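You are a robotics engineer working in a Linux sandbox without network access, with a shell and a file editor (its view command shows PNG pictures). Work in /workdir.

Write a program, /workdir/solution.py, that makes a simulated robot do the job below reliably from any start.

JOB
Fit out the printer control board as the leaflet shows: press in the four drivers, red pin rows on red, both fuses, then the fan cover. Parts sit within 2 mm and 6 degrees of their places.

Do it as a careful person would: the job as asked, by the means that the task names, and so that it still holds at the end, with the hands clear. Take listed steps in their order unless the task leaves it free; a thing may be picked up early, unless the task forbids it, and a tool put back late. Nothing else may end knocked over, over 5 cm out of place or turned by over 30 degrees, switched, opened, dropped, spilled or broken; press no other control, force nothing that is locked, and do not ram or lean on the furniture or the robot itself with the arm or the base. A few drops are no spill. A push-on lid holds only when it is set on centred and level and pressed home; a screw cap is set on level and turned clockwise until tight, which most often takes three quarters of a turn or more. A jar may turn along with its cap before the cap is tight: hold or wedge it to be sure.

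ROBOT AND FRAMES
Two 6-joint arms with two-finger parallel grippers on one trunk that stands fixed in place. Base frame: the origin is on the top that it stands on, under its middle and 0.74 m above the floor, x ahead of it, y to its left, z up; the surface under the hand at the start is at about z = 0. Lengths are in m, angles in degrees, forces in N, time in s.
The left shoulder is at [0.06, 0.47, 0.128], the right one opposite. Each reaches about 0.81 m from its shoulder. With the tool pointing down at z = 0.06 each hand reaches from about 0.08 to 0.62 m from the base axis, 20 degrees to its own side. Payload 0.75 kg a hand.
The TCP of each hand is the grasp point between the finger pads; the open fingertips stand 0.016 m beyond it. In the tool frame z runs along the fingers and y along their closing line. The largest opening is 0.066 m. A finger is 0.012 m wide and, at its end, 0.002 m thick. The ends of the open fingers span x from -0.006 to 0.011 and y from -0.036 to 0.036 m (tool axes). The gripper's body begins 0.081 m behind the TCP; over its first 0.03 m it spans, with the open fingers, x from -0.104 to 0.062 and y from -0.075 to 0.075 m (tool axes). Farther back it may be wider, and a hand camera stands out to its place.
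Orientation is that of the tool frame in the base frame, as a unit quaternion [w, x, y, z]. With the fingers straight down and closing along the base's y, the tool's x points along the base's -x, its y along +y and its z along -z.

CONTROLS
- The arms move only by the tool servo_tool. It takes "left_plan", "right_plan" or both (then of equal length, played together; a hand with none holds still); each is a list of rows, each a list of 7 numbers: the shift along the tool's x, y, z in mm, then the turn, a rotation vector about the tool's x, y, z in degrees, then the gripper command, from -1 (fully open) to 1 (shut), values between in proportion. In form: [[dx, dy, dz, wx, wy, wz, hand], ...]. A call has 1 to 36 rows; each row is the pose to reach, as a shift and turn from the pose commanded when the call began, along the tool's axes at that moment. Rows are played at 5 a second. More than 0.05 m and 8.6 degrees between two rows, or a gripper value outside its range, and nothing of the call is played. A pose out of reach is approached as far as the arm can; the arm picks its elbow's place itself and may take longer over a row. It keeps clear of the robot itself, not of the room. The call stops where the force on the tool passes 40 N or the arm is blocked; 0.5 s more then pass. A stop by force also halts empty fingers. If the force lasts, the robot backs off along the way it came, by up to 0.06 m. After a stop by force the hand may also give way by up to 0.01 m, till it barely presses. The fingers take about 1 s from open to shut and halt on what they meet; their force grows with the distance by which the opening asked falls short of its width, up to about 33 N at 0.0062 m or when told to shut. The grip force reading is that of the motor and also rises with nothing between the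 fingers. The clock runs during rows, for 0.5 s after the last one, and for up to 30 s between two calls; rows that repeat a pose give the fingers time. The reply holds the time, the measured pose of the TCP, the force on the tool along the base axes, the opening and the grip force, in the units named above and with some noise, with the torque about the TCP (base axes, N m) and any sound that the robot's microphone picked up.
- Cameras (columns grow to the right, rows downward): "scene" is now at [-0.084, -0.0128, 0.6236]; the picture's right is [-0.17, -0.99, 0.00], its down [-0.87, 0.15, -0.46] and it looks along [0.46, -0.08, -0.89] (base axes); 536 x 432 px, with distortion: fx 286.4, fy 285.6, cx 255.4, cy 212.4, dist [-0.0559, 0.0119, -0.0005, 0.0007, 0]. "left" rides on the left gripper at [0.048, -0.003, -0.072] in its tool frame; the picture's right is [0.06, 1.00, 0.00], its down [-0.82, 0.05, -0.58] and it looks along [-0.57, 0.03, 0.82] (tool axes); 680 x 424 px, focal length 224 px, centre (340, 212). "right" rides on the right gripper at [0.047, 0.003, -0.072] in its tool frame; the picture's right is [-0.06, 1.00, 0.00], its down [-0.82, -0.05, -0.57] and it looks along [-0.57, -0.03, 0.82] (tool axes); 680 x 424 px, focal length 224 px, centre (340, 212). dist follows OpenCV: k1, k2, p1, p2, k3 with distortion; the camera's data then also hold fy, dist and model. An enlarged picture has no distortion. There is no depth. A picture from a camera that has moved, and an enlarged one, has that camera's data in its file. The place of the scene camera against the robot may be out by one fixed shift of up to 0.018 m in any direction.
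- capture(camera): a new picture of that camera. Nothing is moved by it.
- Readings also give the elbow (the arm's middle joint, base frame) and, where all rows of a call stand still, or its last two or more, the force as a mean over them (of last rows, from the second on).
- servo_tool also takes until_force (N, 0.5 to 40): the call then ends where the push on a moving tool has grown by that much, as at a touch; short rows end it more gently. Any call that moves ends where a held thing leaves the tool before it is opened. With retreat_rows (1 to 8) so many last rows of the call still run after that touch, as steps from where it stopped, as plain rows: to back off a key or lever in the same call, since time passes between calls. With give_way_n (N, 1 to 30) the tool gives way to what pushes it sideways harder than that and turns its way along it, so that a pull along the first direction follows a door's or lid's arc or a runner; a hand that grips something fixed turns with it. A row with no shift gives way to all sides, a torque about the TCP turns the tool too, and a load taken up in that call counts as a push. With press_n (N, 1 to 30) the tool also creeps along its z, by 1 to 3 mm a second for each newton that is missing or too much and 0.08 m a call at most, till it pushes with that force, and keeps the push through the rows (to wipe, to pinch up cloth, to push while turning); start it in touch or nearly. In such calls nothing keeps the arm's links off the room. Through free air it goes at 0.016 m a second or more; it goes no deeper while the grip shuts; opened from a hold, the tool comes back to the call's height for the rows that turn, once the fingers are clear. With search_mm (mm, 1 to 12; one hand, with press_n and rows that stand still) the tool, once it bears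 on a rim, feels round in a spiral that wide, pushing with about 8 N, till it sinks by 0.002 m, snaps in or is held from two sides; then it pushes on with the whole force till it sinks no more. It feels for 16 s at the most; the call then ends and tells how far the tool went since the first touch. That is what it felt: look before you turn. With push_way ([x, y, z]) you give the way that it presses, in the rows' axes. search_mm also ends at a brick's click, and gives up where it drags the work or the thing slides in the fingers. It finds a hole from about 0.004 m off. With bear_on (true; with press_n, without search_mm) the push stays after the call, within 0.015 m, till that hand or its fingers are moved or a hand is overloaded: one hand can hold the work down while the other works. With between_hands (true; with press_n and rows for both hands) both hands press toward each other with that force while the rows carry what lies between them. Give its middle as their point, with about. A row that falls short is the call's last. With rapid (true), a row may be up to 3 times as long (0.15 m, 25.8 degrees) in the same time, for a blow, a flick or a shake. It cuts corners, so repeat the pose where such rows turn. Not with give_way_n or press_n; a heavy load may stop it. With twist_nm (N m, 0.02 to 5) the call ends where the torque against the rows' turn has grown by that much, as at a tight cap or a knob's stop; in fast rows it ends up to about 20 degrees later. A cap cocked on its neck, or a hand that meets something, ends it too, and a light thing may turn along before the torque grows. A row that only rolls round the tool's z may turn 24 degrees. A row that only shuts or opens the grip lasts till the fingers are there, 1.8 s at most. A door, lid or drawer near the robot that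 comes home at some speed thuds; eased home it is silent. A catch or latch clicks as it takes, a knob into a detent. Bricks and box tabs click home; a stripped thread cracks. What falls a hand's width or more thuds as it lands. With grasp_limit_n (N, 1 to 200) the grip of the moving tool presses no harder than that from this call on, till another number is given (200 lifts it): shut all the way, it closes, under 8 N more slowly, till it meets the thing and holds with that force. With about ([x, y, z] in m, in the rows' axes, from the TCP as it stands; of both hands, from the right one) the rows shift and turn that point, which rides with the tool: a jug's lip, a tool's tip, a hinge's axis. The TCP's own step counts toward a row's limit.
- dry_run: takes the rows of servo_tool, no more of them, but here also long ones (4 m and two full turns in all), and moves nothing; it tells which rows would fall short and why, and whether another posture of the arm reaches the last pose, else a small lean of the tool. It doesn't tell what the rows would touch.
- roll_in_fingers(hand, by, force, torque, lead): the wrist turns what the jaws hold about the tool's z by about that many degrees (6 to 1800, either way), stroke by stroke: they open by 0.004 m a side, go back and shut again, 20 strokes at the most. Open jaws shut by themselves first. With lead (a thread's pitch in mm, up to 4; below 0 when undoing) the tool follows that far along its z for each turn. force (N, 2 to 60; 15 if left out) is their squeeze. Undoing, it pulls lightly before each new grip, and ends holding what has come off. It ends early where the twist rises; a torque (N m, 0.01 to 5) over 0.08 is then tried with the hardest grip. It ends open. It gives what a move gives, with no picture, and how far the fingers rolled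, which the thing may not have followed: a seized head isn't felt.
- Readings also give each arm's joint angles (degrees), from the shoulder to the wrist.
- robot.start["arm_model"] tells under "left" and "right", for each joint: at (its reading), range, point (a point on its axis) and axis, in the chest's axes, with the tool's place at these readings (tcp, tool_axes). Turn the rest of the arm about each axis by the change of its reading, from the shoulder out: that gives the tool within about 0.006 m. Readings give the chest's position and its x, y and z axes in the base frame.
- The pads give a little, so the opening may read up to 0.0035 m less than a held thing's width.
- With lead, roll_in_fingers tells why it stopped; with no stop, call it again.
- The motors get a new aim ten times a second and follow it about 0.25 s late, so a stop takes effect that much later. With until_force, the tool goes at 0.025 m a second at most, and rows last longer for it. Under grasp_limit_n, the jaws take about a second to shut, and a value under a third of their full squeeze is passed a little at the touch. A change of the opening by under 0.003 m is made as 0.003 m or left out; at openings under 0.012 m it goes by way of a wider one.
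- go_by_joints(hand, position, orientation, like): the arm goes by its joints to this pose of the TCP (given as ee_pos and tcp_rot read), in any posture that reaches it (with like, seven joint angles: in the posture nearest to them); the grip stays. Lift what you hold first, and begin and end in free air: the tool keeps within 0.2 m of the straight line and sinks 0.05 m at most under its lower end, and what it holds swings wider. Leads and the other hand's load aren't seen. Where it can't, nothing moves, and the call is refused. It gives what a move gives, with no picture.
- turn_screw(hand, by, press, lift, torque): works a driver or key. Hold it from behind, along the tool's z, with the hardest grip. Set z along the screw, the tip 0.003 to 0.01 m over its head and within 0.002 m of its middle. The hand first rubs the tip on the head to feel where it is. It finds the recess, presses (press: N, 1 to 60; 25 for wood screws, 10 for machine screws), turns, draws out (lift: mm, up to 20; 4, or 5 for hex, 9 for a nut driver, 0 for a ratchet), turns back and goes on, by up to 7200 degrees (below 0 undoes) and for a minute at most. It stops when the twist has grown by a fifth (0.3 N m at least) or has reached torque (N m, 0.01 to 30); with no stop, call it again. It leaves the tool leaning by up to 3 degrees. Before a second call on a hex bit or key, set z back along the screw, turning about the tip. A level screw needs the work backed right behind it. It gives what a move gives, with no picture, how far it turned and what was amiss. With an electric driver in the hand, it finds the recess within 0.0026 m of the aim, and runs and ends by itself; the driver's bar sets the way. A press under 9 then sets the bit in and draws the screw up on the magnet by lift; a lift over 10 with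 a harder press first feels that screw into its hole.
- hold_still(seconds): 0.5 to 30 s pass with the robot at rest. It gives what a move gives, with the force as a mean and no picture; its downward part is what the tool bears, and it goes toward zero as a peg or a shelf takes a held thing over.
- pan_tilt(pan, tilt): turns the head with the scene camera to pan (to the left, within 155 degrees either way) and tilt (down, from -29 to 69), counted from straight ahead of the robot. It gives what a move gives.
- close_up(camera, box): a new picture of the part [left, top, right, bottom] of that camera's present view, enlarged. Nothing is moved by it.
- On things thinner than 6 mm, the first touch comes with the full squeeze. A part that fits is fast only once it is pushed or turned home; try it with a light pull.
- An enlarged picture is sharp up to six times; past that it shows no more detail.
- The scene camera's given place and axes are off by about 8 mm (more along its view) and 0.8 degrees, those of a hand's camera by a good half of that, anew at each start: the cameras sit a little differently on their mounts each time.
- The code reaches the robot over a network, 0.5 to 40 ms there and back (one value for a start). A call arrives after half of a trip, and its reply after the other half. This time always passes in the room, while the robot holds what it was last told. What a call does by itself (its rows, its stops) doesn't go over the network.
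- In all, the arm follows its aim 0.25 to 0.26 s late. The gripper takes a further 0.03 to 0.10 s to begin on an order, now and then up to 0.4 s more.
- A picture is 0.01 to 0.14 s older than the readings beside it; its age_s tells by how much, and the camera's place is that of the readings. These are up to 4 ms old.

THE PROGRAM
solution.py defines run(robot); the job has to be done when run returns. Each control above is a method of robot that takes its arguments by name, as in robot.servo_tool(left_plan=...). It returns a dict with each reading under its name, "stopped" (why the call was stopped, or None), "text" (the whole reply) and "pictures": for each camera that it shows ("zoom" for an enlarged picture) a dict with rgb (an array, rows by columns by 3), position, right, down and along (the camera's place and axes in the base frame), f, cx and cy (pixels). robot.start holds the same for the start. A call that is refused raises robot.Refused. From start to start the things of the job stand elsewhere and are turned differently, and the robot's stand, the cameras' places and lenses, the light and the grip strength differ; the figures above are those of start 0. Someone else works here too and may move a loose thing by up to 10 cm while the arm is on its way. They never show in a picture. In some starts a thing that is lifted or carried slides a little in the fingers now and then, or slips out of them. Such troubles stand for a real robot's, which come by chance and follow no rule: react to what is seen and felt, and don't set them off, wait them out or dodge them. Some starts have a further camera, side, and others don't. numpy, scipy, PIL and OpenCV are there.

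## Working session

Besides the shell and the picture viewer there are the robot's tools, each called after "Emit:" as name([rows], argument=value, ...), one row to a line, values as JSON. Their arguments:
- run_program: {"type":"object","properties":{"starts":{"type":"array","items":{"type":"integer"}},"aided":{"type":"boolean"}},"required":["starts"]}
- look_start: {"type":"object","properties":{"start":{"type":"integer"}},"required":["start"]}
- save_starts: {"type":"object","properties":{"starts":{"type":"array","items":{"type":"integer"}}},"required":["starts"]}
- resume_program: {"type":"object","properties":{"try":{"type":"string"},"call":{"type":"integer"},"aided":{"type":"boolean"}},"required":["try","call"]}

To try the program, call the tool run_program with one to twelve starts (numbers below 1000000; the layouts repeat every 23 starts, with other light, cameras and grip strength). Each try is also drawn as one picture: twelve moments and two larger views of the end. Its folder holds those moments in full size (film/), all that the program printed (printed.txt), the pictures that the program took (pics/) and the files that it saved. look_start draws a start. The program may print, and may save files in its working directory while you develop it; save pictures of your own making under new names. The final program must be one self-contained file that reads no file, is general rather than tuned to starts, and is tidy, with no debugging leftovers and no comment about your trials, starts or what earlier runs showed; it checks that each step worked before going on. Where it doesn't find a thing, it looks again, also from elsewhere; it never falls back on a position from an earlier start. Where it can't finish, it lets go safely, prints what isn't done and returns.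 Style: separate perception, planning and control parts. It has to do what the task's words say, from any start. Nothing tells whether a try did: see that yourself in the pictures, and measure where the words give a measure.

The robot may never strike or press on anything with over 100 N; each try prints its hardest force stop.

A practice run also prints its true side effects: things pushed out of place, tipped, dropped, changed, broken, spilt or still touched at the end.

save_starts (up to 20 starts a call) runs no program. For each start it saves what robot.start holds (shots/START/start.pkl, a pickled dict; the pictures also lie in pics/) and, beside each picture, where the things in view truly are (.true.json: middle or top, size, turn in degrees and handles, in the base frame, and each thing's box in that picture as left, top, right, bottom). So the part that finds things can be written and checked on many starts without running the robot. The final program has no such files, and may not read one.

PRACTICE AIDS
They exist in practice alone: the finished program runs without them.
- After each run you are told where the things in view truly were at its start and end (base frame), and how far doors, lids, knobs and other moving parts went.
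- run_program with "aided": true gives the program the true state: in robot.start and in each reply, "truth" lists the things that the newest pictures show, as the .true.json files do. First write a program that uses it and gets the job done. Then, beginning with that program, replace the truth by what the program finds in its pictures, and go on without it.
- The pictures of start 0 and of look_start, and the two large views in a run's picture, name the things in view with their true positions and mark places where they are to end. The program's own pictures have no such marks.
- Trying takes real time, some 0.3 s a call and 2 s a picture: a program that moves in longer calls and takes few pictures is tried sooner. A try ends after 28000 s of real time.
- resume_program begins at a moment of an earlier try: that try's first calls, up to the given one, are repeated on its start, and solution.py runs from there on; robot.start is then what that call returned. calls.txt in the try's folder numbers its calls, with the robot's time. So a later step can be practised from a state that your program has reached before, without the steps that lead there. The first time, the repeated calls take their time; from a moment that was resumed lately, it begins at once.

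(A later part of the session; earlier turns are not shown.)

```bash
cd /workdir && cat src/i_job.py
```

```text
# ======================================================================================
# Control: the job
# ======================================================================================

TROUBLES = 6      # how often a step may go wrong before it is given up


class Job:
    def __init__(self, robot):
        self.robot = robot
        self.arms = [Arm(robot, side) for side in ("right", "left")]
        self.eyes = {arm: Eye(robot, arm) for arm in self.arms}
        self.calibration = Calibration(list(self.eyes.values()))
        self.scene = None
        self.working = None       # the arm that is over the table
        self.carrying = None      # the move whose thing is in the fingers
        self.upset = True         # whether the table has to be looked over anew
        self.misses = 0           # how often a part that was needed has not been found
        self.last_site = 0 * Z    # where a part was last worked on

    # ---- getting about -----------------------------------------------------------------

    def park(self, arm):
        self.travel(arm, pointing_down([0.27, arm.outward * 0.42, 0.2]), switch=False)

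    def travel(self, arm, goal, carried=None, switch=True):
        """Takes a hand through free air to a pose, once the other arm is out of the way."""
        if switch and self.working is not arm:
            if self.working:
                self.park(self.working)
            self.working = arm
        way = plan_way(arm, self.scene.relief(), goal, carried) if self.scene else [arm.joints_for(goal)]
        if way is None:
            raise Interrupted("no free way")
        arm.follow(way)
        if gap(arm.tool, goal)[0] > 4 * MM: note('TRAVEL OFF', gap(arm.tool, goal), goal[:3, 3])

    def view_from(self, arm, tool):
        """A view from a tool pose, or None if the arm cannot get there."""
        if arm.reach(tool)[1] < 0.07:
            return None
        if self.scene and min(clearances(self.scene.relief(), tool, arm.WIDEST)) < 20 * MM:
            return None
        self.travel(arm, tool)
        return self.eyes[arm].look()

    # ---- finding things ----------------------------------------------------------------

    def calibrate(self):
        """Finds the board and, from several views of it and of the fingers, each arm's true posture."""
        for arm in self.arms:
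            self.park(arm)
        for arm, eye in self.eyes.items():
            side, calibration = arm.outward, self.calibration
            for x, y, yaw in ((0.29, 0.03, 90), (0.29, 0.14, 90), (0.3, 0.08, 0), (0.2, 0.08, 30), (0.38, 0.08, 150)):
                view = self.view_from(arm, pointing_down([x, side * y, 0.2], -side * yaw))
                fit = view and (search_board(view) if calibration.board is None
                                else sight_board(view, calibration.board, 45 * MM))
                if fit:
                    calibration.add(eye, view.q, BOARD, fit)
                    break
            else:
                raise Interrupted("the board was not found")
            sightings = 0
            for x, y, yaw in ((0.16, 0.2, 60), (0.2, 0.28, 60), (0.24, 0.2, 90), (0.2, 0.14, 120), (0.34, 0.2, 45)):
                view = self.view_from(arm, pointing_down([x, side * y, 0.12], -side * yaw, -20))
                shape, fit = sight_fingers(view)
                if fit.quality > 0.5:
                    calibration.add(eye, None, shape, fit)
                    sightings += 1 if fit.quality > 0.7 else 0.5
                if sightings >= 1.5:
                    break
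            for yaw, tilt in ((90, 35), (135, 0), (180, -35), (180, 20), (45, 10), (0, 30), (-45, -30), (-90, -40)):
                view = self.view_from(arm, eye.aimed_at(calibration.board[:3, 3], 0.22, -side * yaw, tilt))
                fit = view and sight_board(view, calibration.board, 25 * MM)
                if fit:
                    calibration.add(eye, view.q, BOARD, fit)
        self.scene = Scene(self.calibration.board, robot_blocks([arm.kinematics.shoulder for arm in self.arms]))

    def survey(self):
        """Looks over the table for the loose parts and for whatever else stands there."""
        scene, views = self.scene, []
        scene.loose, scene.doubtful = [], []
        for arm in sorted(self.arms, key=lambda arm: arm is not self.working):
            rows = (-0.02, 0.12, 0.26) if arm.outward > 0 else (-0.14, -0.27, -0.4)
            outlooks = ([(0.29, y, -arm.outward * 90, -10) for y in rows]
                        + [(0.4, rows[1], 0, -10), (0.3, rows[1], 0, -25), (0.17, rows[0], 0, -25)])
            for x, y, yaw, tilt in outlooks:
                view = self.view_from(arm, pointing_down([x, y, 0.19], yaw, tilt))
                if view:
                    scene.take_in(view)
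                    views.append(view)
        scene.clutter = Relief.carve(views, scene.blocks())
        for arm in self.arms:
            arm.elbow_room = max(scene.bench_edge(arm.outward) - abs(arm.kinematics.shoulder[1]) - 0.025, 0.075)
        if scene.missing():
            for large in (True, False):
                self.search(large)
            scene.clutter = Relief.carve(views, scene.blocks())

    def views_of(self, spot, distance, count):
        """Views of a spot from different sides, by the nearer arm first; each survey begins on another side."""
        sides = np.roll([(90, -15), (0, -20), (180, -20), (-90, -30), (45, 20)], -self.misses, axis=0)
        arms = sorted(self.arms, key=lambda arm: np.linalg.norm(arm.kinematics.shoulder - spot))
        views = (self.view_from(arm, self.eyes[arm].aimed_at(spot, distance, -arm.outward * yaw, tilt))
                 for arm in arms for yaw, tilt in sides)
        return itertools.islice(filter(None, views), count)

    def search(self, large):
        """Looks closely at the board and at all that the survey left in doubt, till no part of a size is missing."""
        scene = self.scene
        sites = [[spot] for spot in scene.doubts(large)]
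        sites.insert(0 if scene.over_board(self.last_site, 30 * MM) else 2, scene.board_spots(large))
        for spots in sites:
            middle = np.mean(spots, axis=0)
            views = self.views_of(middle, 0.24 if large else 0.15 if len(spots) == 1 else 0.18, 2)
            while any(model.large == large for model in scene.missing()) and (view := next(views, None)):
                note('doubt', middle * 1000)
                if middle[2] > 0:
                    scene.examine_seats(view, large)
                nearest = sorted(spots, key=lambda spot: np.linalg.norm(spot - self.last_site))
                if any([scene.examine(view, spot, large, any_pose=True) for spot in nearest]):
                    break

    def find_again(self, view, thing, leeway, prior=belief(20, 15)):
        """Updates a loose thing's pose from a view."""
        self.last_site = thing.middle
        place = track(self.scene.screened(view), thing.model, thing.place, leeway, prior)
        if place is None:
            raise Interrupted(f"the {thing.model.name} is not where it was")
        thing.place = settled(thing.model, place, view.camera)

    def true_seat(self, view, seat):
        """A seat as a view of the board shows it, which evens out what the calibration left over."""
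        board = self.scene.board
        pictures = [view.enlarge(apply(board, BOARD.corners)), view.enlarge(seat[:3, 3], 25 * MM)]
        fit = view.fit(BOARD, board, pictures, (3, 2, 1.5, 1, 0.6, 0.5), belief(1.0, 0.4))
        seen = view.camera @ fit.place @ inverse(board) @ seat
        note('board', round(fit.quality, 2), fit.count, (seen[:3, 3] - seat[:3, 3]) * 1000, np.degrees(rotvec(seen @ inverse(seat))))
        keep(view, BOARD, fit.place, pictures[1], 'seat')
        return seen if fit.quality > 0.5 and fit.count > 60 else seat

    # ---- handling ----------------------------------------------------------------------

    def approach(self, move):
        """From above the grasp, finds the thing anew. Returns whether it lay about where it was thought to."""
        arm, thing, before = move.arm, move.thing, move.thing.place
        self.travel(arm, shifted(thing.place @ move.grasp(), Z * RISE))
        self.find_again(self.eyes[arm].look(), thing, 14 * MM)
        distance, angle = gap(before, thing.place)
        note('again', distance * 1000, angle)
        return distance < 10 * MM and angle < 8

    def pick(self, move):
        """Takes the thing and lifts it. Returns whether the fingers got round it."""
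        arm, thing, axis = move.arm, move.thing, move.grasps.grip.axis
        goal = thing.place @ move.grasp()
        corner = min(finger_points(0, (16,)), key=lambda point: goal[2, :3] @ point) * [1, 0, 1]
        arm.grip(move.grasps.opening)
        arm.hover(goal, corner, 6 * MM)
        arm.line_up(goal, corner, 0.6 * MM, 1.5, 4)
        level = apply(goal, corner)[2]
        flat = np.ptp(thing.corners[:, 2]) < 11 * MM and level < thing.corners[:, 2].min() + 1.5 * MM
        arm.feel_down(corner, level - 3 * MM * flat, 2 * MM, 1.3)
        miss = apply(inverse(goal) @ arm.tool, corner) - corner
        if abs(miss[0]) > 3.5 * MM or miss[2] < -2.5 * MM:
            note('PICK STALLED', miss * 1000)
            arm.shunned.append(goal)
            arm.relax()
            arm.line(shifted(arm.tool, Z * RISE), 5 * MM)
            arm.grip(arm.WIDEST)
            return False
        move.imprint = Imprint(self.scene.screened(self.eyes[arm].look()), thing)
        arm.grip(0)
        note('pick miss', (apply(arm.tool, corner) - apply(goal, corner)) * 1000, 'opening', arm.opening)
        held = inverse(arm.tool) @ thing.place
        middle = apply(held, move.grasps.face.mean(0))
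        move.held = pose(align(held[:3, axis] * np.sign(held[1, axis]), Y), middle * [1, 0, 1]) @ shifted(held, -middle)
        self.scene.loose.remove(thing)
        self.carrying, thing.snapped = move, False
        arm.line(shifted(arm.tool, Z * RISE))
        return True

    def check_hold(self, move):
        """Makes sure that the thing is in the fingers and sees whether it has slid. Returns the view."""
        arm, model = move.arm, move.thing.model
        if not move.holding:
            arm.shunned.append(move.thing.place @ inverse(move.held))
            raise Interrupted(f"the {model.name} is not in the fingers")
        view = self.eyes[arm].look()
        now, agreement = move.imprint.locate(view, move.held)
        note('held', arm.opening, agreement, (apply(now, model.shape.middle) - apply(move.held, model.shape.middle)) * 1000, np.degrees(rotvec(now @ inverse(move.held))))
        if agreement > 0.45:
            move.held = now
        elif move.seating:
            raise Interrupted(f"the {model.name} is not seen in the fingers")
        return view.past(model.shape, view.tool @ move.held)

    def bring(self, move, place):
        """Carries the held thing to above a pose."""
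        self.last_site = place[:3, 3]
        self.travel(move.arm, shifted(place @ inverse(move.held), Z * RISE),
                    apply(move.held, move.thing.model.shape.corners))

    def let_go(self, move):
        arm, thing = move.arm, move.thing
        thing.place = arm.tool @ move.held
        self.scene.loose.append(thing)
        self.carrying = None
        arm.grip(move.grasps.opening)
        arm.line(shifted(arm.tool, Z * RISE), 5 * MM)
        arm.grip(arm.WIDEST)

    def set_down(self, move, place):
        """Lowers the held thing, from above a pose, till it rests, and lets go."""
        arm, point = move.arm, apply(move.held, move.thing.model.shape.middle)
        goal = place @ inverse(move.held)
        arm.hover(goal, point, 7 * MM)
        arm.feel_down(point, apply(goal, point)[2] - 4 * MM)
        note('down', (apply(arm.tool, point) - apply(goal, point)) * 1000)
        self.let_go(move)
        thing = move.thing
        if thing.corners[:, 2].min() < 3 * MM:
            thing.place = thing.model.resting(thing.model.nearest_rest(thing.place), 0, thing.middle * [1, 1, 0])

    def insert(self, move):
        """Feels the held thing into its seat, as far as it goes with a light push, and lets go."""
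        arm, model = move.arm, move.thing.model
        for offset in np.array([(0, 0, 0), (0, 0, 0), (1.2, 0, 0), (-1.2, 0, 0), (0, 1, 0), (0, -1, 0)]) * MM:
            for rise in (5 * MM, 3 * MM):
                seat = self.true_seat(self.check_hold(move), move.end)
                entry = seat @ pose(None, offset + Z * (model.lead_in - 1 * MM)) @ inverse(move.held)
                if min(clearances(self.scene.relief(), seat @ inverse(move.held), move.grasps.opening)) < -3 * MM:
                    raise Interrupted(f"the {model.name} has slid too far in the fingers")
                point = apply(move.held, [0, 0, -model.lead_in])
                if arm.height(point) > seat[2, 3] + 8 * MM:
                    arm.hover(entry, point, 4.5 * MM, 5 * MM)
                miss = arm.line_up(entry, point, 0.3 * MM if rise < 4 * MM else 0.8 * MM)
            bottom, snaps = seat[2, 3] - model.lead_in, arm.snaps
            arm.feel_down(point, bottom + model.catch - 1 * MM, 1.5 * MM, 1.2)
            rep = lambda: apply(inverse(seat) @ arm.tool, point) * 1000 + Z * model.lead_in * 1000
            steps = [rep()]
            for force in (3, 5) if model.slender else (3, 5, 7):
                if arm.height(point) > bottom + model.catch:
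                    arm.lean(arm.q, point, force)
                    steps.append(rep())
            note('insert', offset * 1000, miss * 1000, *steps, arm.reply.get('heard'))
            if arm.height(point) < bottom + 4.7 * MM:
                move.thing.snapped = arm.snaps > snaps
                self.let_go(move)
                move.thing.place = shifted(move.end, Z * (0 if move.thing.snapped else 2 * MM))
                return
            snap(self, arm, f'in{arm.reply["t"]:.0f}')
            arm.relax()
            arm.line(shifted(arm.tool, Z * 30 * MM), 5 * MM)
        raise Interrupted(f"the {model.name} does not go in")

    def inspect(self, arm, thing, seat):
        """Looks at a thing from over its seat. Returns the seat as seen, or None if the thing does not stand in it."""
        view = self.eyes[arm].look()
        self.find_again(view, thing, 4 * MM, UPRIGHT)
        seen = self.true_seat(view.past(thing.model.shape, thing.place), seat)
        P = inverse(seen) @ thing.place
        note('stands', P[:3, 3] * 1000, np.degrees(rotvec(P)))
        thing.place = seat @ inverse(seen) @ thing.place
        return seen if stands_in(thing, seat) else None

    def come_down(self, thing, seat, height, yaw, opening):
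        """Lowers the fingertips to a height over a seat, or onto the thing in it. Returns the arm and the seat as seen."""
        arm, goal = plan_press(self.arms, self.scene.relief([thing]), seat, height, yaw, opening)
        self.travel(arm, shifted(goal, Z * RISE))
        seen = self.inspect(arm, thing, seat)
        if seen is not None:
            goal = shifted(goal, seen[:3, 3] - seat[:3, 3])
            arm.grip(opening)
            arm.hover(goal, TIP, 6 * MM)
            arm.line_up(goal, TIP, 0.7 * MM, 2.0, 3)
            arm.feel_down(TIP, apply(goal, TIP)[2] - (0 if opening else 5 * MM))
        return arm, seen

    @staticmethod
    def bear_down(arm, thing):
        """Pushes harder and harder till the thing has snapped home and had a firm push. Returns how low the tips got."""
        q, snaps, steps = arm.q, arm.snaps, [apply(arm.tool, TIP)]
        for force in range(7, 32, 3):
            arm.lean(q, TIP, force)
            steps.append(apply(arm.tool, TIP))
            done, thing.snapped = thing.snapped, thing.snapped or arm.snaps > snaps
            if done and force > 15 or np.linalg.norm(arm.force) > 35:
                break
        lowest = arm.height(TIP)
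        note('press', steps[0] * 1000, (np.array(steps)[1:, 2] - steps[0][2]) * 1000, force, thing.snapped, arm.opening, (steps[-1] - steps[0]) * 1000)
        arm.lean(q, TIP, 0, 3)
        return lowest

    def push_in(self, thing, seat):
        """Pushes in a slender thing that stands in its seat, holding it by its flat faces so that it cannot tip."""
        arm, seen = self.come_down(thing, seat, 7 * MM, 90, 18 * MM)
        if seen is not None:
            arm.grip(0)
            if arm.opening > 1.5 * MM:
                self.bear_down(arm, thing)
            arm.grip(18 * MM)
            arm.line(shifted(arm.tool, Z * RISE), 5 * MM)
            arm.grip(arm.WIDEST)

    def press(self, thing, seat):
        """Presses on a thing that stands in its seat. Returns whether it is home."""
        top = thing.model.shape.corners[:, 2].max()
        arm, seen = self.come_down(thing, seat, top + 2 * MM, 0, 0.0)
        if seen is None:
            return False
        left = self.bear_down(arm, thing) - seen[2, 3] - top
        note('left', left * 1000)
        arm.line(shifted(arm.tool, Z * RISE))
        arm.grip(arm.WIDEST)
        return self.inspect(arm, thing, seat) is not None and left < (1.2 if thing.snapped else 0.5) * MM

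    def put_back(self):
        """Sets down what is still held where it came from, and opens the hands."""
        move = self.carrying
        if move and move.holding:
            self.bring(move, move.thing.place)
            self.set_down(move, move.thing.place)
        self.carrying = None
        for arm in self.arms:
            arm.grip(arm.WIDEST)

    def recover(self):
        """Gets back to empty hands and a known table."""
        self.put_back()
        if self.scene is None:
            self.calibrate()
        self.survey()
        self.upset = False
        note('survey', [m.name for m in self.scene.missing()], ' '.join(tell(t) for t in self.scene.loose))

    # ---- the steps ---------------------------------------------------------------------

    def shift(self, move):
        """Carries out a move, unless the thing turns out to lie otherwise than planned for."""
        note(tell(move.thing), tellm(move))
        if not (self.approach(move) and self.pick(move)):
            return
        self.check_hold(move)
        self.bring(move, move.end)
        if move.seating:
            self.insert(move)
        else:
            self.check_hold(move)
            self.set_down(move, move.end)

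    def advance(self, model, seat):
        """Takes the next action toward seating a part. Returns whether it is home."""
        scene = self.scene
        if not scene.of(model):
            self.misses += 1
            save_scene(self)
            raise Interrupted(f"the {model.name} was not found")
        for thing in scene.of(model):
            if stands_in(thing, seat):
                if model.slender and not thing.snapped:
                    self.push_in(thing, seat)
                if not (stands_in(thing, seat) and self.press(thing, seat)):
                    return False
                scene.loose.remove(thing)
                scene.seated.append(Thing(model, seat))
                return True
        move = plan_step(scene, self.arms, model, seat)
        if move is None:
            save_scene(self)
            raise Interrupted(f"the {model.name} cannot be reached")
        self.shift(move)
        return False

    def fit(self, model, seat):
        """Works on one step till it is done, or has gone wrong too often. Returns whether it is done."""
        troubles = 0
        for _ in range(30):
            try:
                if self.upset:
                    self.recover()
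                if self.advance(model, self.scene.board @ seat):
                    return True
            except (Interrupted, self.robot.Refused) as trouble:
                print(f"Looking again: {trouble}")
                note('TROUBLE', self.working.reply['t'], trouble); self.scene and save_scene(self)
                self.upset, troubles = True, troubles + 1
                if troubles > TROUBLES:
                    break
        return False

    def withdraw(self):
        """Leaves both hands empty and clear of the work."""
        for action in (self.put_back, *(functools.partial(self.park, arm) for arm in self.arms)):
            try:
                action()
            except (Interrupted, self.robot.Refused) as trouble:
                print(f"While withdrawing: {trouble}")


def run(robot):
    job, steps = Job(robot), list(STEPS)
    while steps and job.fit(*steps[0][1:]):
        note('DONE', steps[0][0], job.working.reply['t'])
        steps.pop(0)
    job.withdraw()
    print("Not done: " + ", ".join(label for label, _, _ in steps) if steps else "All parts are pressed home.")
```

```bash
cd /workdir && cat src/f_planning.py
```

```text
# ======================================================================================
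# Planning: grasps, the moves that bring a part to its seat, and ways through the air
# ======================================================================================

FINGER = np.array([(16, -2.5, 9.4, 2), (8, -6, 11, 4), (-24, -8, 18, 17.5), (-78, -14, 25, 24)])   # z, x range, thickness
BODY = np.array([point for xs, ys, zs in (
    ((-20, 5, 30), range(-75, 76, 15), (-81, -106)),                    # rail
    ((-104, -83, -62, -41), range(-30, 31, 20), (-96, -144)),           # housing
    ((46, 62), (-22, 0, 22), (-70, -98)),                               # camera
    ((-45, 0, 45), (-45, -22, 0, 22, 45), (-130, -165, -200)),          # wrist
) for point in itertools.product(xs, ys, zs)]) * MM
RISE = 45 * MM                                                          # from where a part or a seat is approached
BEST_LEAN = turn(Y, 12)[:, 2]                                           # "down" in the tool frame when seating a part


def finger_points(opening, levels=(16, 12, 8, 3, -3, -10, -17, -24, -40, -58, -78)):
    points = []
    for z in levels:
        low, high, thick = (np.interp(-z, -FINGER[:, 0], FINGER[:, i]) for i in (1, 2, 3))
        points += [(x, side * (opening / MM / 2 + y), z)
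                   for x in (low, (low + high) / 2, high) for y in (0, thick) for side in (-1, 1)]
    return np.array(points) * MM


def transform_all(frames, points):
    return points @ np.swapaxes(frames[..., :3, :3], -1, -2) + frames[..., None, :3, 3]


def clearances(relief, tools, opening):
    """For tool poses: how high the fingers stay over the things on the table, and the gripper's body over all."""
    fingers, body = transform_all(tools, finger_points(opening)), transform_all(tools, BODY)
    ground = relief.under(fingers, relief.fine)
    return (np.where(ground > 0, fingers[..., 2] - ground, 1.0).min(-1),
            (body[..., 2] - relief.under(body, relief.coarse)).min(-1))


def crowding(arm, tools):
    """How deep, from 0 to 1, tool poses lie in the zones that the robot keeps clear round an arm's base and the mast."""
    points = transform_all(tools, np.vstack([BODY[::3], finger_points(40 * MM, (16, -40))[::3]]))
    gaps = [np.linalg.norm(np.maximum(np.abs(points - middle) - half, 0), axis=-1).min(-1) for middle, half in (
        (arm.kinematics.shoulder * [1, 1, 0], (0.08, 0.08, 0.07)), (0 * Z, (0.02, 0.02, 0.06)))]
    return np.clip((50 * MM - np.min(gaps, axis=0)) / (35 * MM), 0, 1)


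def posture_costs(arm, relief, tools, opening):
    """How awkward these tool poses are for an arm: from 0 for easy to infinite."""
    above = tools.copy()
    above[:, 2, 3] += RISE + 15 * MM
    (q, room), (high_q, high_room) = arm.reach(tools), arm.reach(above)
    room = np.minimum(room, high_room)
    usable = (room > 0.09) & (np.abs(q - high_q).max(1) < 0.9) & (np.abs(q[:, 3]) < 2.0) & (tools[:, 2, 2] < -0.52)
    costs, tools = np.full(len(tools), np.inf), tools[usable]
    fingers, body = clearances(relief, tools, opening)
    costs[usable] = np.where((body < 3 * MM) | (fingers < -10 * MM), np.inf,
                             np.maximum(1 - body / (15 * MM), 0) ** 2 + np.maximum(-fingers, 0) / (2 * MM)
                             + np.maximum(1 - room[usable] / 0.35, 0) ** 2 + 0.3 * (1 + tools[:, 2, 2])
                             + 3 * crowding(arm, tools) ** 2)
    for shunned in arm.shunned:
        costs[usable] += 1.5 * np.exp((tools[:, :3, 2] @ shunned[:3, 2] - 1) / 0.03
                                      - np.sum((tools[:, :2, 3] - shunned[:2, 3]) ** 2, 1) / (40 * MM) ** 2)
    return costs


def floor_of(model, place):
    """The level plane under a part, in its own frame: normal and offset."""
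    return (*place[2, :3], (model.shape.corners @ place[2, :3]).min() + 0.5 * MM)


SEAT_FLOOR = (0.0, 0.0, 1.0, 0.5 * MM)


class Grasps:
    """The ways to pinch a part by one grip: from all round the closing line, either way up."""

    def __init__(self, grip):
        self.grip, self.opening = grip, grip.opening * MM
        closing, across = (X, Y) if grip.axis == 0 else (Y, X)
        self.rotations = np.array([axes_from(side * closing, -turn(closing, angle)[:, 2])
                                   for angle in range(0, 360, 4) for side in (-1, 1)])
        self.face = np.array([a * across + h * Z for a in np.linspace(*grip.across, 11)
                              for h in np.linspace(*grip.heights, 11)]) * MM

    def deepest(self, floors):
        """For each way, the tool's pose in the part's frame that covers most of the face and keeps the fingers
        above the floors; with the area (mm^2) covered."""
        middle, axes = self.face.mean(0), self.rotations
        sideways = np.linspace(-8, 8, 33)[:, None] * MM
        origins = middle - axes @ TIP + sideways[..., None] * axes[:, :, 0]
        corners = np.einsum("kij,pj->kpi", axes, np.vstack([finger_points(width, (16, 8))
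                                                            for width in (self.opening, self.grip.width * MM)]))
        depth = np.full(origins.shape[:2], 7 * MM)
        for *normal, offset in [*floors, (*Z, self.grip.lowest * MM)]:
            slack = origins @ normal + (corners @ normal).min(1) - offset
            depth = np.minimum(depth, slack / np.maximum(-axes[:, :, 2] @ normal, 1e-3))
        origins = origins + depth[..., None] * axes[:, :, 2]
        local = np.einsum("skpi,kij->skpj", self.face - origins[:, :, None], axes) / MM
        behind = 16 - local[..., 2]
        inside = np.minimum(behind, np.minimum(local[..., 0] + 1.5 + 0.15 * behind, 9.4 + 0.2 * behind - local[..., 0]))
        area = np.clip(inside + 0.5, 0, 1).mean(2) * np.ptp(self.grip.across) * np.ptp(self.grip.heights)
        best, ways = (area * (1 - 12 * np.abs(sideways))).argmax(0), np.arange(len(axes))
        tools = np.tile(np.eye(4), (len(axes), 1, 1))
        tools[:, :3, :3], tools[:, :3, 3] = axes, origins[best, ways]
        return tools, area[best, ways]


@dataclass
class Move:
    """One arm takes a thing by one way of one grip and sets it down at the end pose, which may be its seat."""
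    arm: object
    thing: Thing
    grasps: Grasps
    way: int
    end: np.ndarray
    seating: bool
    cost: float
    held: np.ndarray = None     # the thing's pose in the tool frame, once it is taken
    imprint: Imprint = None

    @property
    def holding(self):
        return self.arm.command > 0.9 and self.arm.opening > max(self.grasps.grip.width - 5, 1) * MM

    def grasp(self):
        """The tool's pose in the part's frame, for where the part lies now."""
        model = self.thing.model
        floors = [floor_of(model, self.thing.place), SEAT_FLOOR if self.seating else floor_of(model, self.end)]
        return self.grasps.deepest(floors)[0][self.way]


def free_spots(relief, count):
    """Well spread spots on the table with the most room around them."""
    room = cv2.distanceTransform((relief.heights == 0).astype(np.uint8), cv2.DIST_L2, 3) * MM
    spots = np.array([(x, y, 0) for x in np.arange(0.15, 0.44, 0.01) for y in np.arange(-0.38, 0.26, 0.01)])
    worth = np.minimum(relief.under(spots, room), 0.1)
    chosen = []
    while len(chosen) < count and worth.max() > 28 * MM:
        chosen.append((spots[worth.argmax()], worth.max()))
        worth[np.linalg.norm(spots - chosen[-1][0], axis=1) < 50 * MM] = 0
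    return chosen


def stations(thing, relief):
    """Where else a thing can be set down on the way: for each of its landings, its poses and their costs."""
    model, spots, groups = thing.model, free_spots(relief, 16), []
    for rest in model.landings:
        places = np.array([model.resting(rest, yaw, spot) for spot, _ in spots for yaw in range(0, 360, 20)])
        costs = np.repeat([0.2 - 2 * room for _, room in spots], 18)
        if spots:
            clear = relief.under(transform_all(places, model.shape.edge_points[::8]), relief.coarse).max(1) == 0
            clear &= [distance > 25 * MM or angle > 25 for distance, angle in (gap(thing.place, place) for place in places)]
            if clear.any():
                groups.append((places[clear], costs[clear]))
    return groups


def plan_move(thing, arms, relief, seat=None, shun=None):
    """The first of the cheapest moves that bring a thing to a seat, or None.

    Without a seat the aim is any station; shun then gives the added cost of its poses.
    """
    model = thing.model
    groups = [(thing.place[None], np.zeros(1))] + stations(thing, relief)
    floors = [floor_of(model, places[0]) for places, _ in groups]
    if seat is not None:
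        groups.append((np.array([seat @ pose(turn(Z, yaw)) for yaw in (0, 180)[:1 + model.symmetric]]), np.zeros(1)))
        floors.append(SEAT_FLOOR)
    options = []
    for rank, grasps in enumerate(map(Grasps, model.grips)):
        pairs = {}
        for a, b in itertools.combinations_with_replacement(range(len(groups)), 2):
            tools, area = grasps.deepest([floors[a], floors[b]])
            pairs[a, b] = pairs[b, a] = np.where(area > 7, 1 + rank + 8 / np.maximum(area, 1), np.inf)
            if a == b:
                pairs[a] = tools
        for arm in arms:
            reach = [posture_costs(arm, relief, (places[:, None] @ pairs[a]).reshape(-1, 4, 4), grasps.opening)
                     .reshape(len(places), -1) + costs[:, None] for a, (places, costs) in enumerate(groups)]
            if seat is not None:
                reach[-1] += 6 * (1 + pairs[len(groups) - 1][:, 2, :3] @ BEST_LEAN)
            options.append((arm, grasps, pairs, reach))
    ends = range(1, len(groups))
    to_go = {b: shun(groups[b][0]) if seat is None else np.full(len(groups[b][0]), 0 if b == ends[-1] else np.inf)
             for b in ends}
    for _ in range(2 if seat is not None else 0):
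        for a in ends[:-1]:
            for _, _, pairs, reach in options:
                onward = np.min([pairs[a, b] + (reach[b] + to_go[b][:, None]).min(0) for b in ends], axis=0)
                to_go[a] = np.minimum(to_go[a], (reach[a] + onward).min(1))
    moves = []
    for (arm, grasps, pairs, reach), b in itertools.product(options, ends):
        costs = reach[0] + pairs[0, b] + reach[b] + to_go[b][:, None]
        index, way = np.unravel_index(costs.argmin(), costs.shape)
        moves.append(Move(arm, thing, grasps, way, groups[b][0][index], seat is not None and b == ends[-1], costs.min()))
    best = min(moves, key=lambda move: move.cost, default=None)
    return best if best and np.isfinite(best.cost) else None


def plan_step(scene, arms, model, seat):
    """The next move toward a seat: of a part of this model, or of another one that is in the way. None if none helps."""

    def cheapest(without):
        moves = [plan_move(thing, arms, scene.relief([thing, without]), seat) for thing in scene.of(model)]
        return min(filter(None, moves), key=lambda move: move.cost, default=None)

    def distance(thing, point):
        return np.linalg.norm((apply(thing.place, thing.model.shape.edge_points) - point)[:, :2], axis=1).min()

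    def aside(thing, points):
        return plan_move(thing, arms, scene.relief([thing]), shun=lambda places: sum(
            4 * np.maximum(1 - np.linalg.norm(places[:, :3, 3] - point, axis=1) / 0.2, 0) for point in points))

    points = [seat[:3, 3]] + [thing.middle for thing in scene.of(model)]
    others = sorted((thing for thing in scene.loose if thing.model is not model),
                    key=lambda thing: min(distance(thing, point) for point in points))
    for thing in others:
        if distance(thing, points[0]) < 30 * MM and thing.corners[:, 2].max() > seat[2, 3]:
            return aside(thing, points)
    move = cheapest(None)
    for thing in others[:2] if move is None or move.cost > 7 else []:
        freed = cheapest(thing)
        clearing = aside(thing, points) if freed else None
        if clearing and (move is None or clearing.cost + freed.cost < move.cost):
            return clearing
    return move


def plan_press(arms, relief, seat, height, yaw, opening):
    """The arm and the upright tool pose, at a yaw or opposite, that best bring the fingertips to a height over a seat."""
    tools = np.array([seat @ pointing_down([0, 0, height], yaw + half) @ pose(None, -TIP) for half in (0, 180)])
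    costs = np.array([posture_costs(arm, relief, tools, opening)
                      + 5 * np.linalg.norm(seat[:3, 3] - arm.kinematics.shoulder) for arm in arms])
    if not np.isfinite(costs.min()):
        raise Interrupted("a seat is out of reach")
    arm, tool = np.unravel_index(costs.argmin(), costs.shape)
    return arms[arm], tools[tool]


def plan_way(arm, relief, goal, carried=None):
    """Joint targets that take the hand through free air to a tool pose, as low as is safe; or None.

    carried are points of a held thing in the tool frame.
    """
    points = np.vstack([finger_points(max(arm.opening, 0)), BODY] + ([] if carried is None else [carried]))

    def room(q):
        spots = apply(arm.kinematics.forward(q + arm.offsets), points)
        return (spots[:, 2] - relief.under(spots, relief.coarse)).min()

    def free(*corners):
        legs = (np.linspace(a, b, int(np.abs(b - a).max() / 0.04) + 2) for a, b in zip(corners, corners[1:]))
        return all(room(q) > needed and arm.overhang(q) < allowed for leg in legs for q in leg)

    def exits(tool, q, height, steps):
        vias = (arm.reach(shifted(tool, step + Z * max(height - tool[2, 3], 0))) for step in steps)
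        return [via for via, reach in vias if reach > 0.02 and free(q, via)] or [q]

    first, last = arm.q, arm.joints_for(goal)
    needed = min(20 * MM, room(first) - 2 * MM, room(last) - 2 * MM)
    allowed = max(arm.overhang(first), arm.overhang(last), 0) + 8 * MM
    home = arm.joints_for(pointing_down([0.26, arm.outward * 0.22, 0.22]))
    sidesteps = [0 * X] + [turn(Z, yaw)[:, 0] * length for length in (0.05, 0.12) for yaw in range(0, 360, 45)]
    for steps, detour, height in itertools.product((sidesteps[:1], sidesteps), ([], [home]), (0, 0.08, 0.11, 0.14, 0.18, 0.23)):
        for out, back in itertools.product(exits(arm.tool, first, height, steps), exits(goal, last, height, steps)):
            if free(out, *detour, back):
                return [out, *detour, back, last]
    return None
```

```bash
cd /workdir && cat src/e_scene.py
```

```text
# ======================================================================================
# Perception: the parts and what else stands on the table
# ======================================================================================

UPRIGHT = belief(2, 6)      # how far off a part may be that has been put into its seat
EVERY_WAY = [turn(Z, 137.5 * i) @ [math.sqrt(1 - z * z), 0, z] for i, z in enumerate(np.linspace(-0.98, 0.98, 60))]


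DEBUG = []
@dataclass(eq=False)
class Thing:
    model: Model
    place: np.ndarray
    snapped: bool = False     # whether it was heard to go home

    @property
    def middle(self):
        return apply(self.place, self.model.shape.middle)

    @property
    def corners(self):
        return apply(self.place, self.model.shape.corners)


def stands_in(thing, seat):
    """Whether a thing stands in a seat, the right way round, though maybe not yet home."""
    model, place = thing.model, inverse(seat) @ thing.place
    heading = abs(place[0, 0]) if model.symmetric else place[0, 0]
    return (np.linalg.norm(place[:2, 3]) < 2 * MM and place[2, 3] < model.lead_in
            and heading > math.cos(math.radians(14)) and angle_between(place[:3, 2], Z) < 14)


def patches(view, mask, joined):
    """For each patch of a mask: its spot on the table, its area (mm^2), its pixels and a window around it."""
    labels, _ = ndimage.label(cv2.dilate(mask.astype(np.uint8), np.ones((joined, joined))))
    for index, window in enumerate(ndimage.find_objects(labels), 1):
        window = tuple(slice(max(part.start - 10, 0), part.stop + 10) for part in window)
        own = (labels[window] == index) & mask[window]
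        spot = view.on_plane((np.argwhere(own).mean(0) + [window[0].start, window[1].start])[::-1], 7 * MM)
        if -0.05 < spot[0] < 0.58 and abs(spot[1]) < 0.56:
            yield spot * [1, 1, 0], own.sum() * (apply(inverse(view.camera), spot)[2] / view.picture.f / MM) ** 2, own, window


def candidate_spots(view, explained):
    """Patches that the explained blocks do not account for: (spot, whether it may be the cover, table around it)."""
    red, blue, green, purple, table = map(view.picture.likeness, ("red", "blue", "green", "purple", "table"))
    open_view = ~view.outline(np.vstack([explained, view.fingers]), 3)
    spots = []
    for spot, area, own, window in patches(view, (red + blue + green + purple > 0.5) & open_view, 7):
        if area > 14 and (area < 900 or red[window][own].mean() > 0.6):
            spots.append((spot, area >= 900, table[window][~own].mean()))
    for spot, area, own, window in patches(view, (table < 0.5) & open_view, 3):
        if 60 < area < 900 and all(np.linalg.norm(spot - other[0]) > 12 * MM for other in spots):
            spots.append((spot, False, table[window][~own].mean()))
    return sorted(spots, key=lambda entry: not entry[1])


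def settled(model, place, camera):
    """The pose made exact by the knowledge that a part lies on the table, or at least not in it."""
    middle, rotation, rest = apply(place, model.shape.middle), place[:3, :3], model.nearest_rest(place)
    ray = middle - camera[:3, 3]
    low = apply(place, model.shape.corners)[:, 2].min()
    if angle_between(rest[2], place[2, :3]) < 6 and low < 0.8 * MM - 0.006 * ray[2]:
        rotation = rest
    elif low > 0:
        return place
    height = -((model.shape.corners - model.shape.middle) @ rotation[2]).min()
    middle = middle + ray * np.clip((height - middle[2]) / ray[2], -0.04, 0.02)
    return pose(rotation, [*middle[:2], height] - rotation @ model.shape.middle)


def match_part(view, picture, model, places, leeway, prior=belief(20, 15), thorough=False):
    """Fits a part near the best of some poses; if thorough, also tilted from the best fits.

    Returns the area (mm^2) that matches its colours, the support of its edges and its pose in the base frame.
    """
    cell, reaches = (2 * MM, (8, 6, 4, 3, 2, 1.5, 1, 0.6)) if model.large else (0.8 * MM, (2.5, 2, 1.5, 1, 1, 0.6, 0.4))
    unseen = view.accounted(picture)
    ranked = scan(model.shape, [inverse(view.camera) @ place for place in places], picture, cell, leeway, unseen)
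    starts = [view.camera @ place for score, place in ranked[:5 + len(places) // 12] if score > 0.6 * ranked[0][0] > 0]

    def match(start):
        place = view.fit(model.shape, start, [picture], reaches, prior).place
        area = max([score for score, _ in scan(model.shape, [place], picture, cell / 2, cell / 4, unseen)], default=0.0)
        support, count = edge_support(model.shape, place, picture, view.hidden)
        return max(area, 10) * support ** 3 * count ** 0.5, area, support, view.camera @ place

    matches = [(0.0, 0.0, 0.0, None)] + [match(start) for start in starts + places[:len(places) < 10]]
    for _, _, _, place in sorted(matches[1:], key=lambda entry: -entry[0])[:3 * thorough]:
        middle = apply(place, model.shape.middle)
        matches += [match(pose(turn(axis, 16), middle) @ shifted(place, -middle)) for axis in (X, -X, Y, -Y)]
    return max(matches, key=lambda entry: entry[0])[1:]


def identify(view, spot, models, any_pose=False):
    """The part, of one of these models, that lies near a spot; or None."""
    large = models[0].large
    picture = view.enlarge(spot + Z * models[0].shape.radius / 3, 140 * MM if large else 28 * MM)
    pixel = (np.linalg.norm(view.camera[:3, 3] - spot) / picture.f / MM) ** 2
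    found = []
    for model in models:
        if picture.likeness(model.colour)[~view.accounted(picture)].sum() * pixel < 30:
            continue
        rests = model.rests
        if any_pose:
            rests = rests + [align(up, Z) for up in EVERY_WAY if up[0] > -0.1 or not model.symmetric]
        places = [model.resting(rest, yaw, spot) for rest in rests for yaw in range(0, 360, 10 if large else 15)]
        area, support, place = match_part(view, picture, model, places, 70 * MM if large else 16 * MM,
                                          thorough=any_pose)
        if DEBUG: DEBUG.append(f'{model.name[:2]}{model.name.split()[1][0]} {area:.0f} {support:.2f}')
        if area > (1200 if large else 35) and support > 0.5:
            if -16 * MM < apply(place, model.shape.corners)[:, 2].min() < 60 * MM:
                found.append((area * support, Thing(model, settled(model, place, view.camera))))
    return max(found, key=lambda entry: entry[0])[1] if found else None


def track(view, model, guess, leeway, prior):
    """The pose of a part that is expected near a guess; or None."""
    middle = apply(guess, model.shape.middle)
    picture = view.enlarge(apply(guess, model.shape.corners), leeway)
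    places = [pose(turn(Z, angle), middle) @ shifted(guess, -middle) for angle in (0, -10, 10, -20, 20)]
    _, support, place = match_part(view, picture, model, places, leeway, prior)
    return place if support > 0.52 else None


class Imprint:
    """The edges that a part showed as it was taken, laid on its shape. They tell how it has slid in the fingers."""

    def __init__(self, view, thing):
        """Also brings the thing's pose up to date, in case that the fingers have nudged it."""
        shape, picture = thing.model.shape, view.enlarge(thing.corners, 7 * MM)
        self.shape, self.random = shape, np.random.default_rng(0)
        lying = belief((1.0, 1.0, 0.7), (0.7, 0.7, 3.0), view.camera[:3, :3].T)
        fit = max((view.fit(shape, thing.place, [picture], reaches, lying)
                   for reaches in ((0.8, 0.5, 0.4), (4, 3, 2, 1.5, 1, 0.6, 0.4))), key=lambda fit: fit.quality * fit.count)
        keep(view, shape, fit.place, picture, 'take')
        note('take', fit.quality, fit.count, (apply(view.camera @ fit.place, shape.middle) - thing.middle) * 1000, np.degrees(rotvec(view.camera @ fit.place @ inverse(thing.place))))
        if fit.quality > 0.45:
            thing.place = view.camera @ fit.place
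        place, ways = inverse(view.camera) @ thing.place, picture.edges()
        clear = (np.linalg.norm(ways, axis=2) > 0.6) & view.outline(thing.corners, 3, picture)
        pixels = self.random.permutation(np.argwhere(clear & ~view.outline(view.fingers, 3, picture)))[:1500, ::-1]
        depths = np.min([shape.cast(place, picture.rays(pixels + step))[0]
                         for step in ((0, 0), (3, 0), (-3, 0), (0, 3), (0, -3))], axis=0)
        pixels, depths = pixels[np.isfinite(depths)], depths[np.isfinite(depths)]
        self.points = apply(inverse(place), picture.rays(pixels) * depths[:, None])
        self.ways = ways[pixels[:, 1], pixels[:, 0]]

    def locate(self, view, held):
        """The part's pose in the tool frame, last known as held, and the share of the edges that are found there."""
        picture = view.enlarge(apply(view.tool @ held, self.shape.corners), 7 * MM)
        lens, points = inverse(view.eye.mount), apply(held, self.points) - TIP
        shown = np.flatnonzero(~view.hidden(apply(lens, points + TIP)))[:600]
        if len(shown) < 40:
            return held, 0.0
        points, ways = points[shown], self.ways[shown]
        usual = np.array([0.4 * MM, 0.3 * MM, 0.4 * MM, 0.004, 0.015, 0.01])
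        sliding = usual * [10, 1, 10, 1, 7, 1]

        def agreement(motions, field):
            moved = points @ Rotation.from_rotvec(-motions[:, 3:]).as_matrix() + motions[:, None, :3] + TIP
            return np.sum(sample(field, picture.project(apply(lens, moved))) * ways, 2).sum(1) / np.sum(ways ** 2)

        def worth(motions, field):
            still, slid = (0.5 * np.sum((motions / spread) ** 2, 1) for spread in (usual, sliding))
            return 100 * agreement(motions, field) - np.minimum(still, 5 + slid)

        coarse, fine = picture.edges(4.0), picture.edges()
        wide = self.random.normal(0, sliding, (6000, 6)) * [1, 0, 1, 0, 1, 0]
        results = []
        for start in [np.zeros(6), *wide[np.argsort(-worth(wide, coarse))[:4]]]:
            motions = start + self.random.normal(0, usual, (300, 6))
            for _ in range(8):
                best = motions[np.argsort(-worth(motions, fine))[:30]]
                motions = self.random.multivariate_normal(best[:10].mean(0), 1.5 * np.cov(best.T), 300)
            results.append(best.mean(0))
        motion = results[worth(np.array(results), fine).argmax()]
        return pose(rot(motion[3:]), TIP + motion[:3]) @ shifted(held, -TIP), float(agreement(motion[None], fine)[0])


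class Relief:
    """How high things stand over the table, on a millimetre grid."""

    ORIGIN = np.array([-0.25, -0.75])
    SIZE = (1000, 1400)
    LEVELS = np.array([0, 3, 6, 9, 12, 16, 20, 26, 33, 41, 50, 60]) * MM
    SLOPE = 1.45      # what is taller than the top level is taken to rise like a leaflet on its stand,
    BACK = 0.46       # and beyond this x to go on rising to the back of the bench

    def __init__(self, heights):
        self.heights = heights
        self.fine = cv2.dilate(heights, cv2.getStructuringElement(cv2.MORPH_ELLIPSE, (5, 5)))
        self.coarse = cv2.dilate(heights, cv2.getStructuringElement(cv2.MORPH_ELLIPSE, (23, 23)))

    @classmethod
    def carve(cls, views, known):
        """Heights of all that is neither table nor known blocks: space is free where a view sees through it."""
        free = np.zeros((len(cls.LEVELS),) + cls.SIZE, bool)
        for view in views:
            picture, world = view.picture, inverse(view.camera)
            through = (picture.likeness("table") > 0.5) & (picture.likeness("dark") < 0.9) | view.outline(known, 2)
            through &= ~view.outline(view.fingers, 2)
            through = cv2.morphologyEx(through.astype(np.uint8), cv2.MORPH_OPEN, np.ones((3, 3)))
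            lens = np.array([[picture.f, 0, picture.centre[0]], [0, picture.f, picture.centre[1]], [0, 0, 1]])
            for seen, level in zip(free, cls.LEVELS):
                plane = np.column_stack([world[:3, 1] * MM, world[:3, 0] * MM, apply(world, [*cls.ORIGIN, level])])
                depth = np.add.outer(plane[2, 1] * np.arange(cls.SIZE[0]), plane[2, 0] * np.arange(cls.SIZE[1]) + plane[2, 2])
                seen |= (depth > 0.03) & (cv2.warpPerspective(through, lens @ plane, cls.SIZE[::-1],
                                                              flags=cv2.WARP_INVERSE_MAP | cv2.INTER_NEAREST) > 0)
        free[-1] = True
        covered = cv2.morphologyEx((~free[0]).astype(np.uint8), cv2.MORPH_OPEN, np.ones((4, 4)))
        heights = cls.LEVELS[free.argmax(0)] * covered
        tall, run = heights == cls.LEVELS[-1], cv2.distanceTransform(covered, cv2.DIST_L2, 3)
        back = slice(int((cls.BACK - cls.ORIGIN[0]) / MM), None)
        tall[back] = np.maximum.accumulate(ndimage.binary_opening(tall[back], np.ones((9, 9))))
        run[back] = np.maximum(run[back], np.cumsum(tall[back], axis=0))
        return np.where(tall, np.clip(cls.SLOPE * run * MM, cls.LEVELS[-1], 0.28), heights).astype(np.float32)

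    @classmethod
    def raised(cls, heights, blocks):
        """A relief of these heights with blocks (corners in the base frame) added."""
        layer = np.zeros_like(heights)
        for corners in sorted(np.reshape(blocks, (-1, 8, 3)), key=lambda corners: corners[:, 2].max()):
            fill_outline(layer, (corners[:, :2] - cls.ORIGIN)[:, ::-1] / MM, float(corners[:, 2].max()))
        return cls(np.maximum(heights, layer))

    @classmethod
    def under(cls, points, layer):
        cells = np.clip(np.round((points[..., :2] - cls.ORIGIN) / MM).astype(int), 0, np.array(cls.SIZE) - 1)
        return layer[cells[..., 0], cells[..., 1]]


class Scene:
    """The board, the parts that are loose or seated, and the heights of everything else."""

    def __init__(self, board, pillars):
        self.board, self.pillars = board, pillars
        self.loose, self.seated = [], []
        self.doubtful = []
        self.clutter = np.zeros(Relief.SIZE, np.float32)

    def blocks(self, without=()):
        things = [thing.corners for thing in self.loose + self.seated if thing not in without]
        return np.vstack([apply(self.board, BOARD.corners), self.pillars] + things)

    def relief(self, without=()):
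        return Relief.raised(self.clutter, self.blocks(without))

    def bench_edge(self, side):
        """How far to one side the bench was seen to reach; a wall may stand beyond."""
        spots = np.stack(np.meshgrid(np.arange(0.25, 0.45, 0.01), side * np.arange(0.45, 0.64, 0.005)), axis=-1)
        bare = (Relief.under(spots, self.clutter) == 0).mean(1) > 0.4
        return 0.45 + 0.005 * int(np.cumprod(bare).sum())

    def of(self, model):
        return [thing for thing in self.loose if thing.model is model]

    def over_board(self, point, margin):
        return bool(np.all(np.abs(apply(inverse(self.board), point)[:2]) < BOARD.corners[:, :2].max(0) + margin))

    def screened(self, view):
        """A view that knows of the board and of what is seated on it."""
        for shape, place in [(BOARD, self.board)] + [(thing.model.shape, thing.place) for thing in self.seated]:
            view = view.past(shape, place)
        return view

    def doubts(self, large):
        """The doubtful spots of the table that no known part accounts for, the most promising first."""
        groups = []
        for spot, _, table in (entry for entry in self.doubtful if entry[1] == large):
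            near = [group for group in groups if np.linalg.norm(group[0] - spot) < (50 if large else 14) * MM]
            if near:
                near[0][1] += table
            elif all(np.linalg.norm(thing.corners - spot, axis=1).min() > 10 * MM for thing in self.loose):
                groups.append([spot, table])
        return [spot for spot, _ in sorted(groups, key=lambda group: -group[1])
                if spot[0] < Relief.BACK or Relief.under(spot, self.clutter) <= Relief.LEVELS[-1] + MM]

    def board_spots(self, large):
        """Spots that cover the board, at the heights where a fallen part comes to rest."""
        grid = [(0, 0, 22)] if large else itertools.product((-45, -15, 15, 45), (-75, -45, -15, 15, 45, 75), [12])
        return list(apply(self.board, np.array(list(grid)) * MM))

    def missing(self):
        models = [model for _, model, _ in STEPS]
        for thing in self.loose + self.seated:
            models.remove(thing.model)
        return list(dict.fromkeys(models))

    def examine(self, view, spot, large, any_pose=False):
        """Takes in the missing part that lies near a spot, if one does."""
        models = [model for model in self.missing() if model.large == large]
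        thing = identify(self.screened(view), spot, models, any_pose) if models else None
        if thing is None or any(np.linalg.norm(thing.middle - other.middle) < 8 * MM
                                for other in self.loose + self.seated if other.model.large == large):
            return False
        self.loose.append(thing)
        return True

    def examine_seats(self, view, large):
        """Takes in the missing parts of a size that stand in their seats."""
        for _, model, seat in STEPS[len(self.seated):]:
            if model.large == large and model in self.missing():
                place = track(self.screened(view), model, shifted(self.board @ seat, Z * 1.5 * MM), 4 * MM, UPRIGHT)
                if place is not None and stands_in(Thing(model, place), self.board @ seat):
                    self.loose.append(Thing(model, place))

    def take_in(self, view):
        """Identifies the things that a view shows well and that lie free; the rest is noted as doubtful."""
        for spot, large, table in candidate_spots(view, self.blocks()):
            if any(np.linalg.norm(thing.corners - spot, axis=1).min() < 8 * MM for thing in self.loose):
                continue
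            around = spot + (70 * MM if large else 12 * MM) * np.array([X, Y, -X, -Y, 0 * Z])
            near = np.linalg.norm((spot - view.camera[:3, 3])[:2]) < 0.25
            if not (near and table > 0.3 and view.pixels(around)[1].all() and self.examine(view, spot, large)):
                self.doubtful.append((spot, large, table))
```

```bash
cd /workdir && cat exp/full.py; cat exp/common.py | head -80; cat build.sh; ls runs/039* | head -30
```

```text
_run=run
MOVES=[]
_servo=Arm.servo
def _logged(self,rows):
    r=_servo(self,rows); MOVES.append((self.reply['t'],self.side,len(rows),self.q.copy(),None if self.aim is None else self.aim.copy(),self.force.copy(),self.opening,self.tool[:3,3].copy(),self.reply.get('heard'),r)); return r
Arm.servo=_logged
def run(robot):
    hooks()
    try: _run(robot)
    finally: dump(); pickle.dump(MOVES,open('moves.pkl','wb'))


import pickle, time
np.set_printoptions(precision=2,suppress=True,linewidth=200)
down=pointing_down
def draw(shape,place,pic,im=None,col=(0,255,0),hidden=None):
    if im is None: im=np.clip(pic.rgb[:,:,::-1]*170,0,255).astype(np.uint8).copy()
    e=visible_edges(shape,place,pic,hidden)
    if len(e.index):
        _,px,n=edge_lines(shape,place,pic,e.index)
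        for p,nn in zip(px,n):
            t=np.array([nn[1],-nn[0]])*2
            cv2.line(im,tuple(((p-t)*16).astype(int)),tuple(((p+t)*16).astype(int)),col,1,cv2.LINE_AA,4)
    return im
def label(im,text):
    cv2.putText(im,text,(3,18),0,0.55,(0,255,255),2); return im
def show_relief(scene,name):
    h=scene.relief().heights[200:850,250:1150][::-1,::-1]
    im=cv2.applyColorMap(np.clip(h*4000,0,255).astype(np.uint8),cv2.COLORMAP_TURBO); im[h==0]=0
    for t in scene.loose:
        u=1149-(t.middle[1]+0.75)*1000; v=849-(t.middle[0]+0.25)*1000
        cv2.putText(im,t.model.name[:2]+t.model.name.split()[1][0].upper(),(int(u)+12,int(v)),0,0.5,(255,255,255),1)
    cv2.imwrite(name,im)
def tell(t): return f"{t.model.name[:2]}{t.model.name.split()[1][0].upper()}({t.middle[0]*1000:.0f},{t.middle[1]*1000:.0f},{t.middle[2]*1000:.1f};{math.degrees(math.atan2(t.place[1,0],t.place[0,0])):.0f},{angle_between(t.place[:3,2],Z):.0f})"
def tellm(m):
    if m is None: return 'no plan'
    g=m.grasp(); tl=lambda T: round(math.copysign(angle_between(T[:3,2],-Z),-T[2,0]))
    return f"{m.arm.side} grip{m.grasps.grip.axis} tilt {tl(m.thing.place@g)}->{tl(m.end@g)} to {'SEAT' if m.seating else tell(Thing(m.thing.model,m.end))} cost {m.cost:.2f}"
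LOG=[]
def _hook(name):
    real=globals()[name]
    def wrapped(view,*a,**k):
        shots=[]; enl=view.enlarge
        def keep(*x): shots.append(enl(*x)); return shots[-1]
        view.enlarge=keep
        try: r=real(view,*a,**k)
        finally: del view.enlarge
        p=shots[0]; plain=lambda v: v.name if isinstance(v,Model) else [plain(x) for x in v] if isinstance(v,list) else v
        LOG.append(dict(name=name,t=view.eye.arm.reply['t'],args=[plain(x) for x in a],kw=k,camera=view.camera,mount=view.eye.mount,opening=view.eye.arm.opening,white=view.eye.white,
            jpg=cv2.imencode('.png',np.round(p.rgb*view.eye.white).astype(np.uint8))[1],f=p.f,centre=p.centre,held=[(([m.name for _,m,_ in STEPS if m.shape is s]+['board'])[0],T) for s,T in view.screens[1:]],
            result=(r.model.name,r.place) if isinstance(r,Thing) else (view.camera@r.place if isinstance(r,Fit) else r)))
        return r
    globals()[name]=wrapped
def hooks():
    for n in ('identify','track','sight_board'): _hook(n)
def dump(): pickle.dump(LOG,open('log.pkl','wb'))
def note(*a): print(*[round(x,3) if isinstance(x,float) else x for x in a],file=open('notes.txt','a'))
def snap(j,arm,name,at=None,border=0.02):
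    v=j.eyes[arm].look(); p=v.enlarge(at if at is not None else apply(v.tool,TIP),border)
    cv2.imwrite(name+'.png',label(np.clip(p.rgb[:,:,::-1]*170,0,255).astype(np.uint8).copy(),name))
def save_scene(j,name='scene.pkl'):
    sc=j.scene
    pickle.dump(dict(board=sc.board,pillars=sc.pillars,clutter=sc.clutter.astype(np.float16),loose=[(t.model.name,t.place) for t in sc.loose],seated=[(t.model.name,t.place) for t in sc.seated],
        arms=[(a.side,a.offsets,a.elbow_room) for a in j.arms],start={k:v for k,v in j.robot.start.items() if k!='pictures'}),open(name,'wb'))
def keep(view,shape,place,pic,name):
    t=view.eye.arm.reply['t']
    cv2.imwrite(f'{name}{t:04.0f}.jpg',label(draw(shape,place,pic,hidden=view.hidden),f'{name} {t:.0f}'))
#!/bin/bash
cd /workdir
if [ $# -eq 0 ]; then cat src/[a-y]_*.py > solution.py; else cat src/[a-y]_*.py exp/common.py "$@" > solution.py; fi
python3 -m py_compile solution.py && wc -l solution.py
runs/039_start0:
calls.txt
film
film.png
log.pkl
moves.pkl
notes.txt
pics
printed.txt
seat0241.jpg
seat0246.jpg
seat0269.jpg
seat0289.jpg
seat0392.jpg
seat0395.jpg
seat0415.jpg
seat0434.jpg
seat0501.jpg
seat0505.jpg
seat0521.jpg
seat0539.jpg
seat0636.jpg
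seat0640.jpg
seat0661.jpg
seat0681.jpg
seat0710.jpg
seat0717.jpg
seat0739.jpg
seat0764.jpg
seat0784.jpg
```

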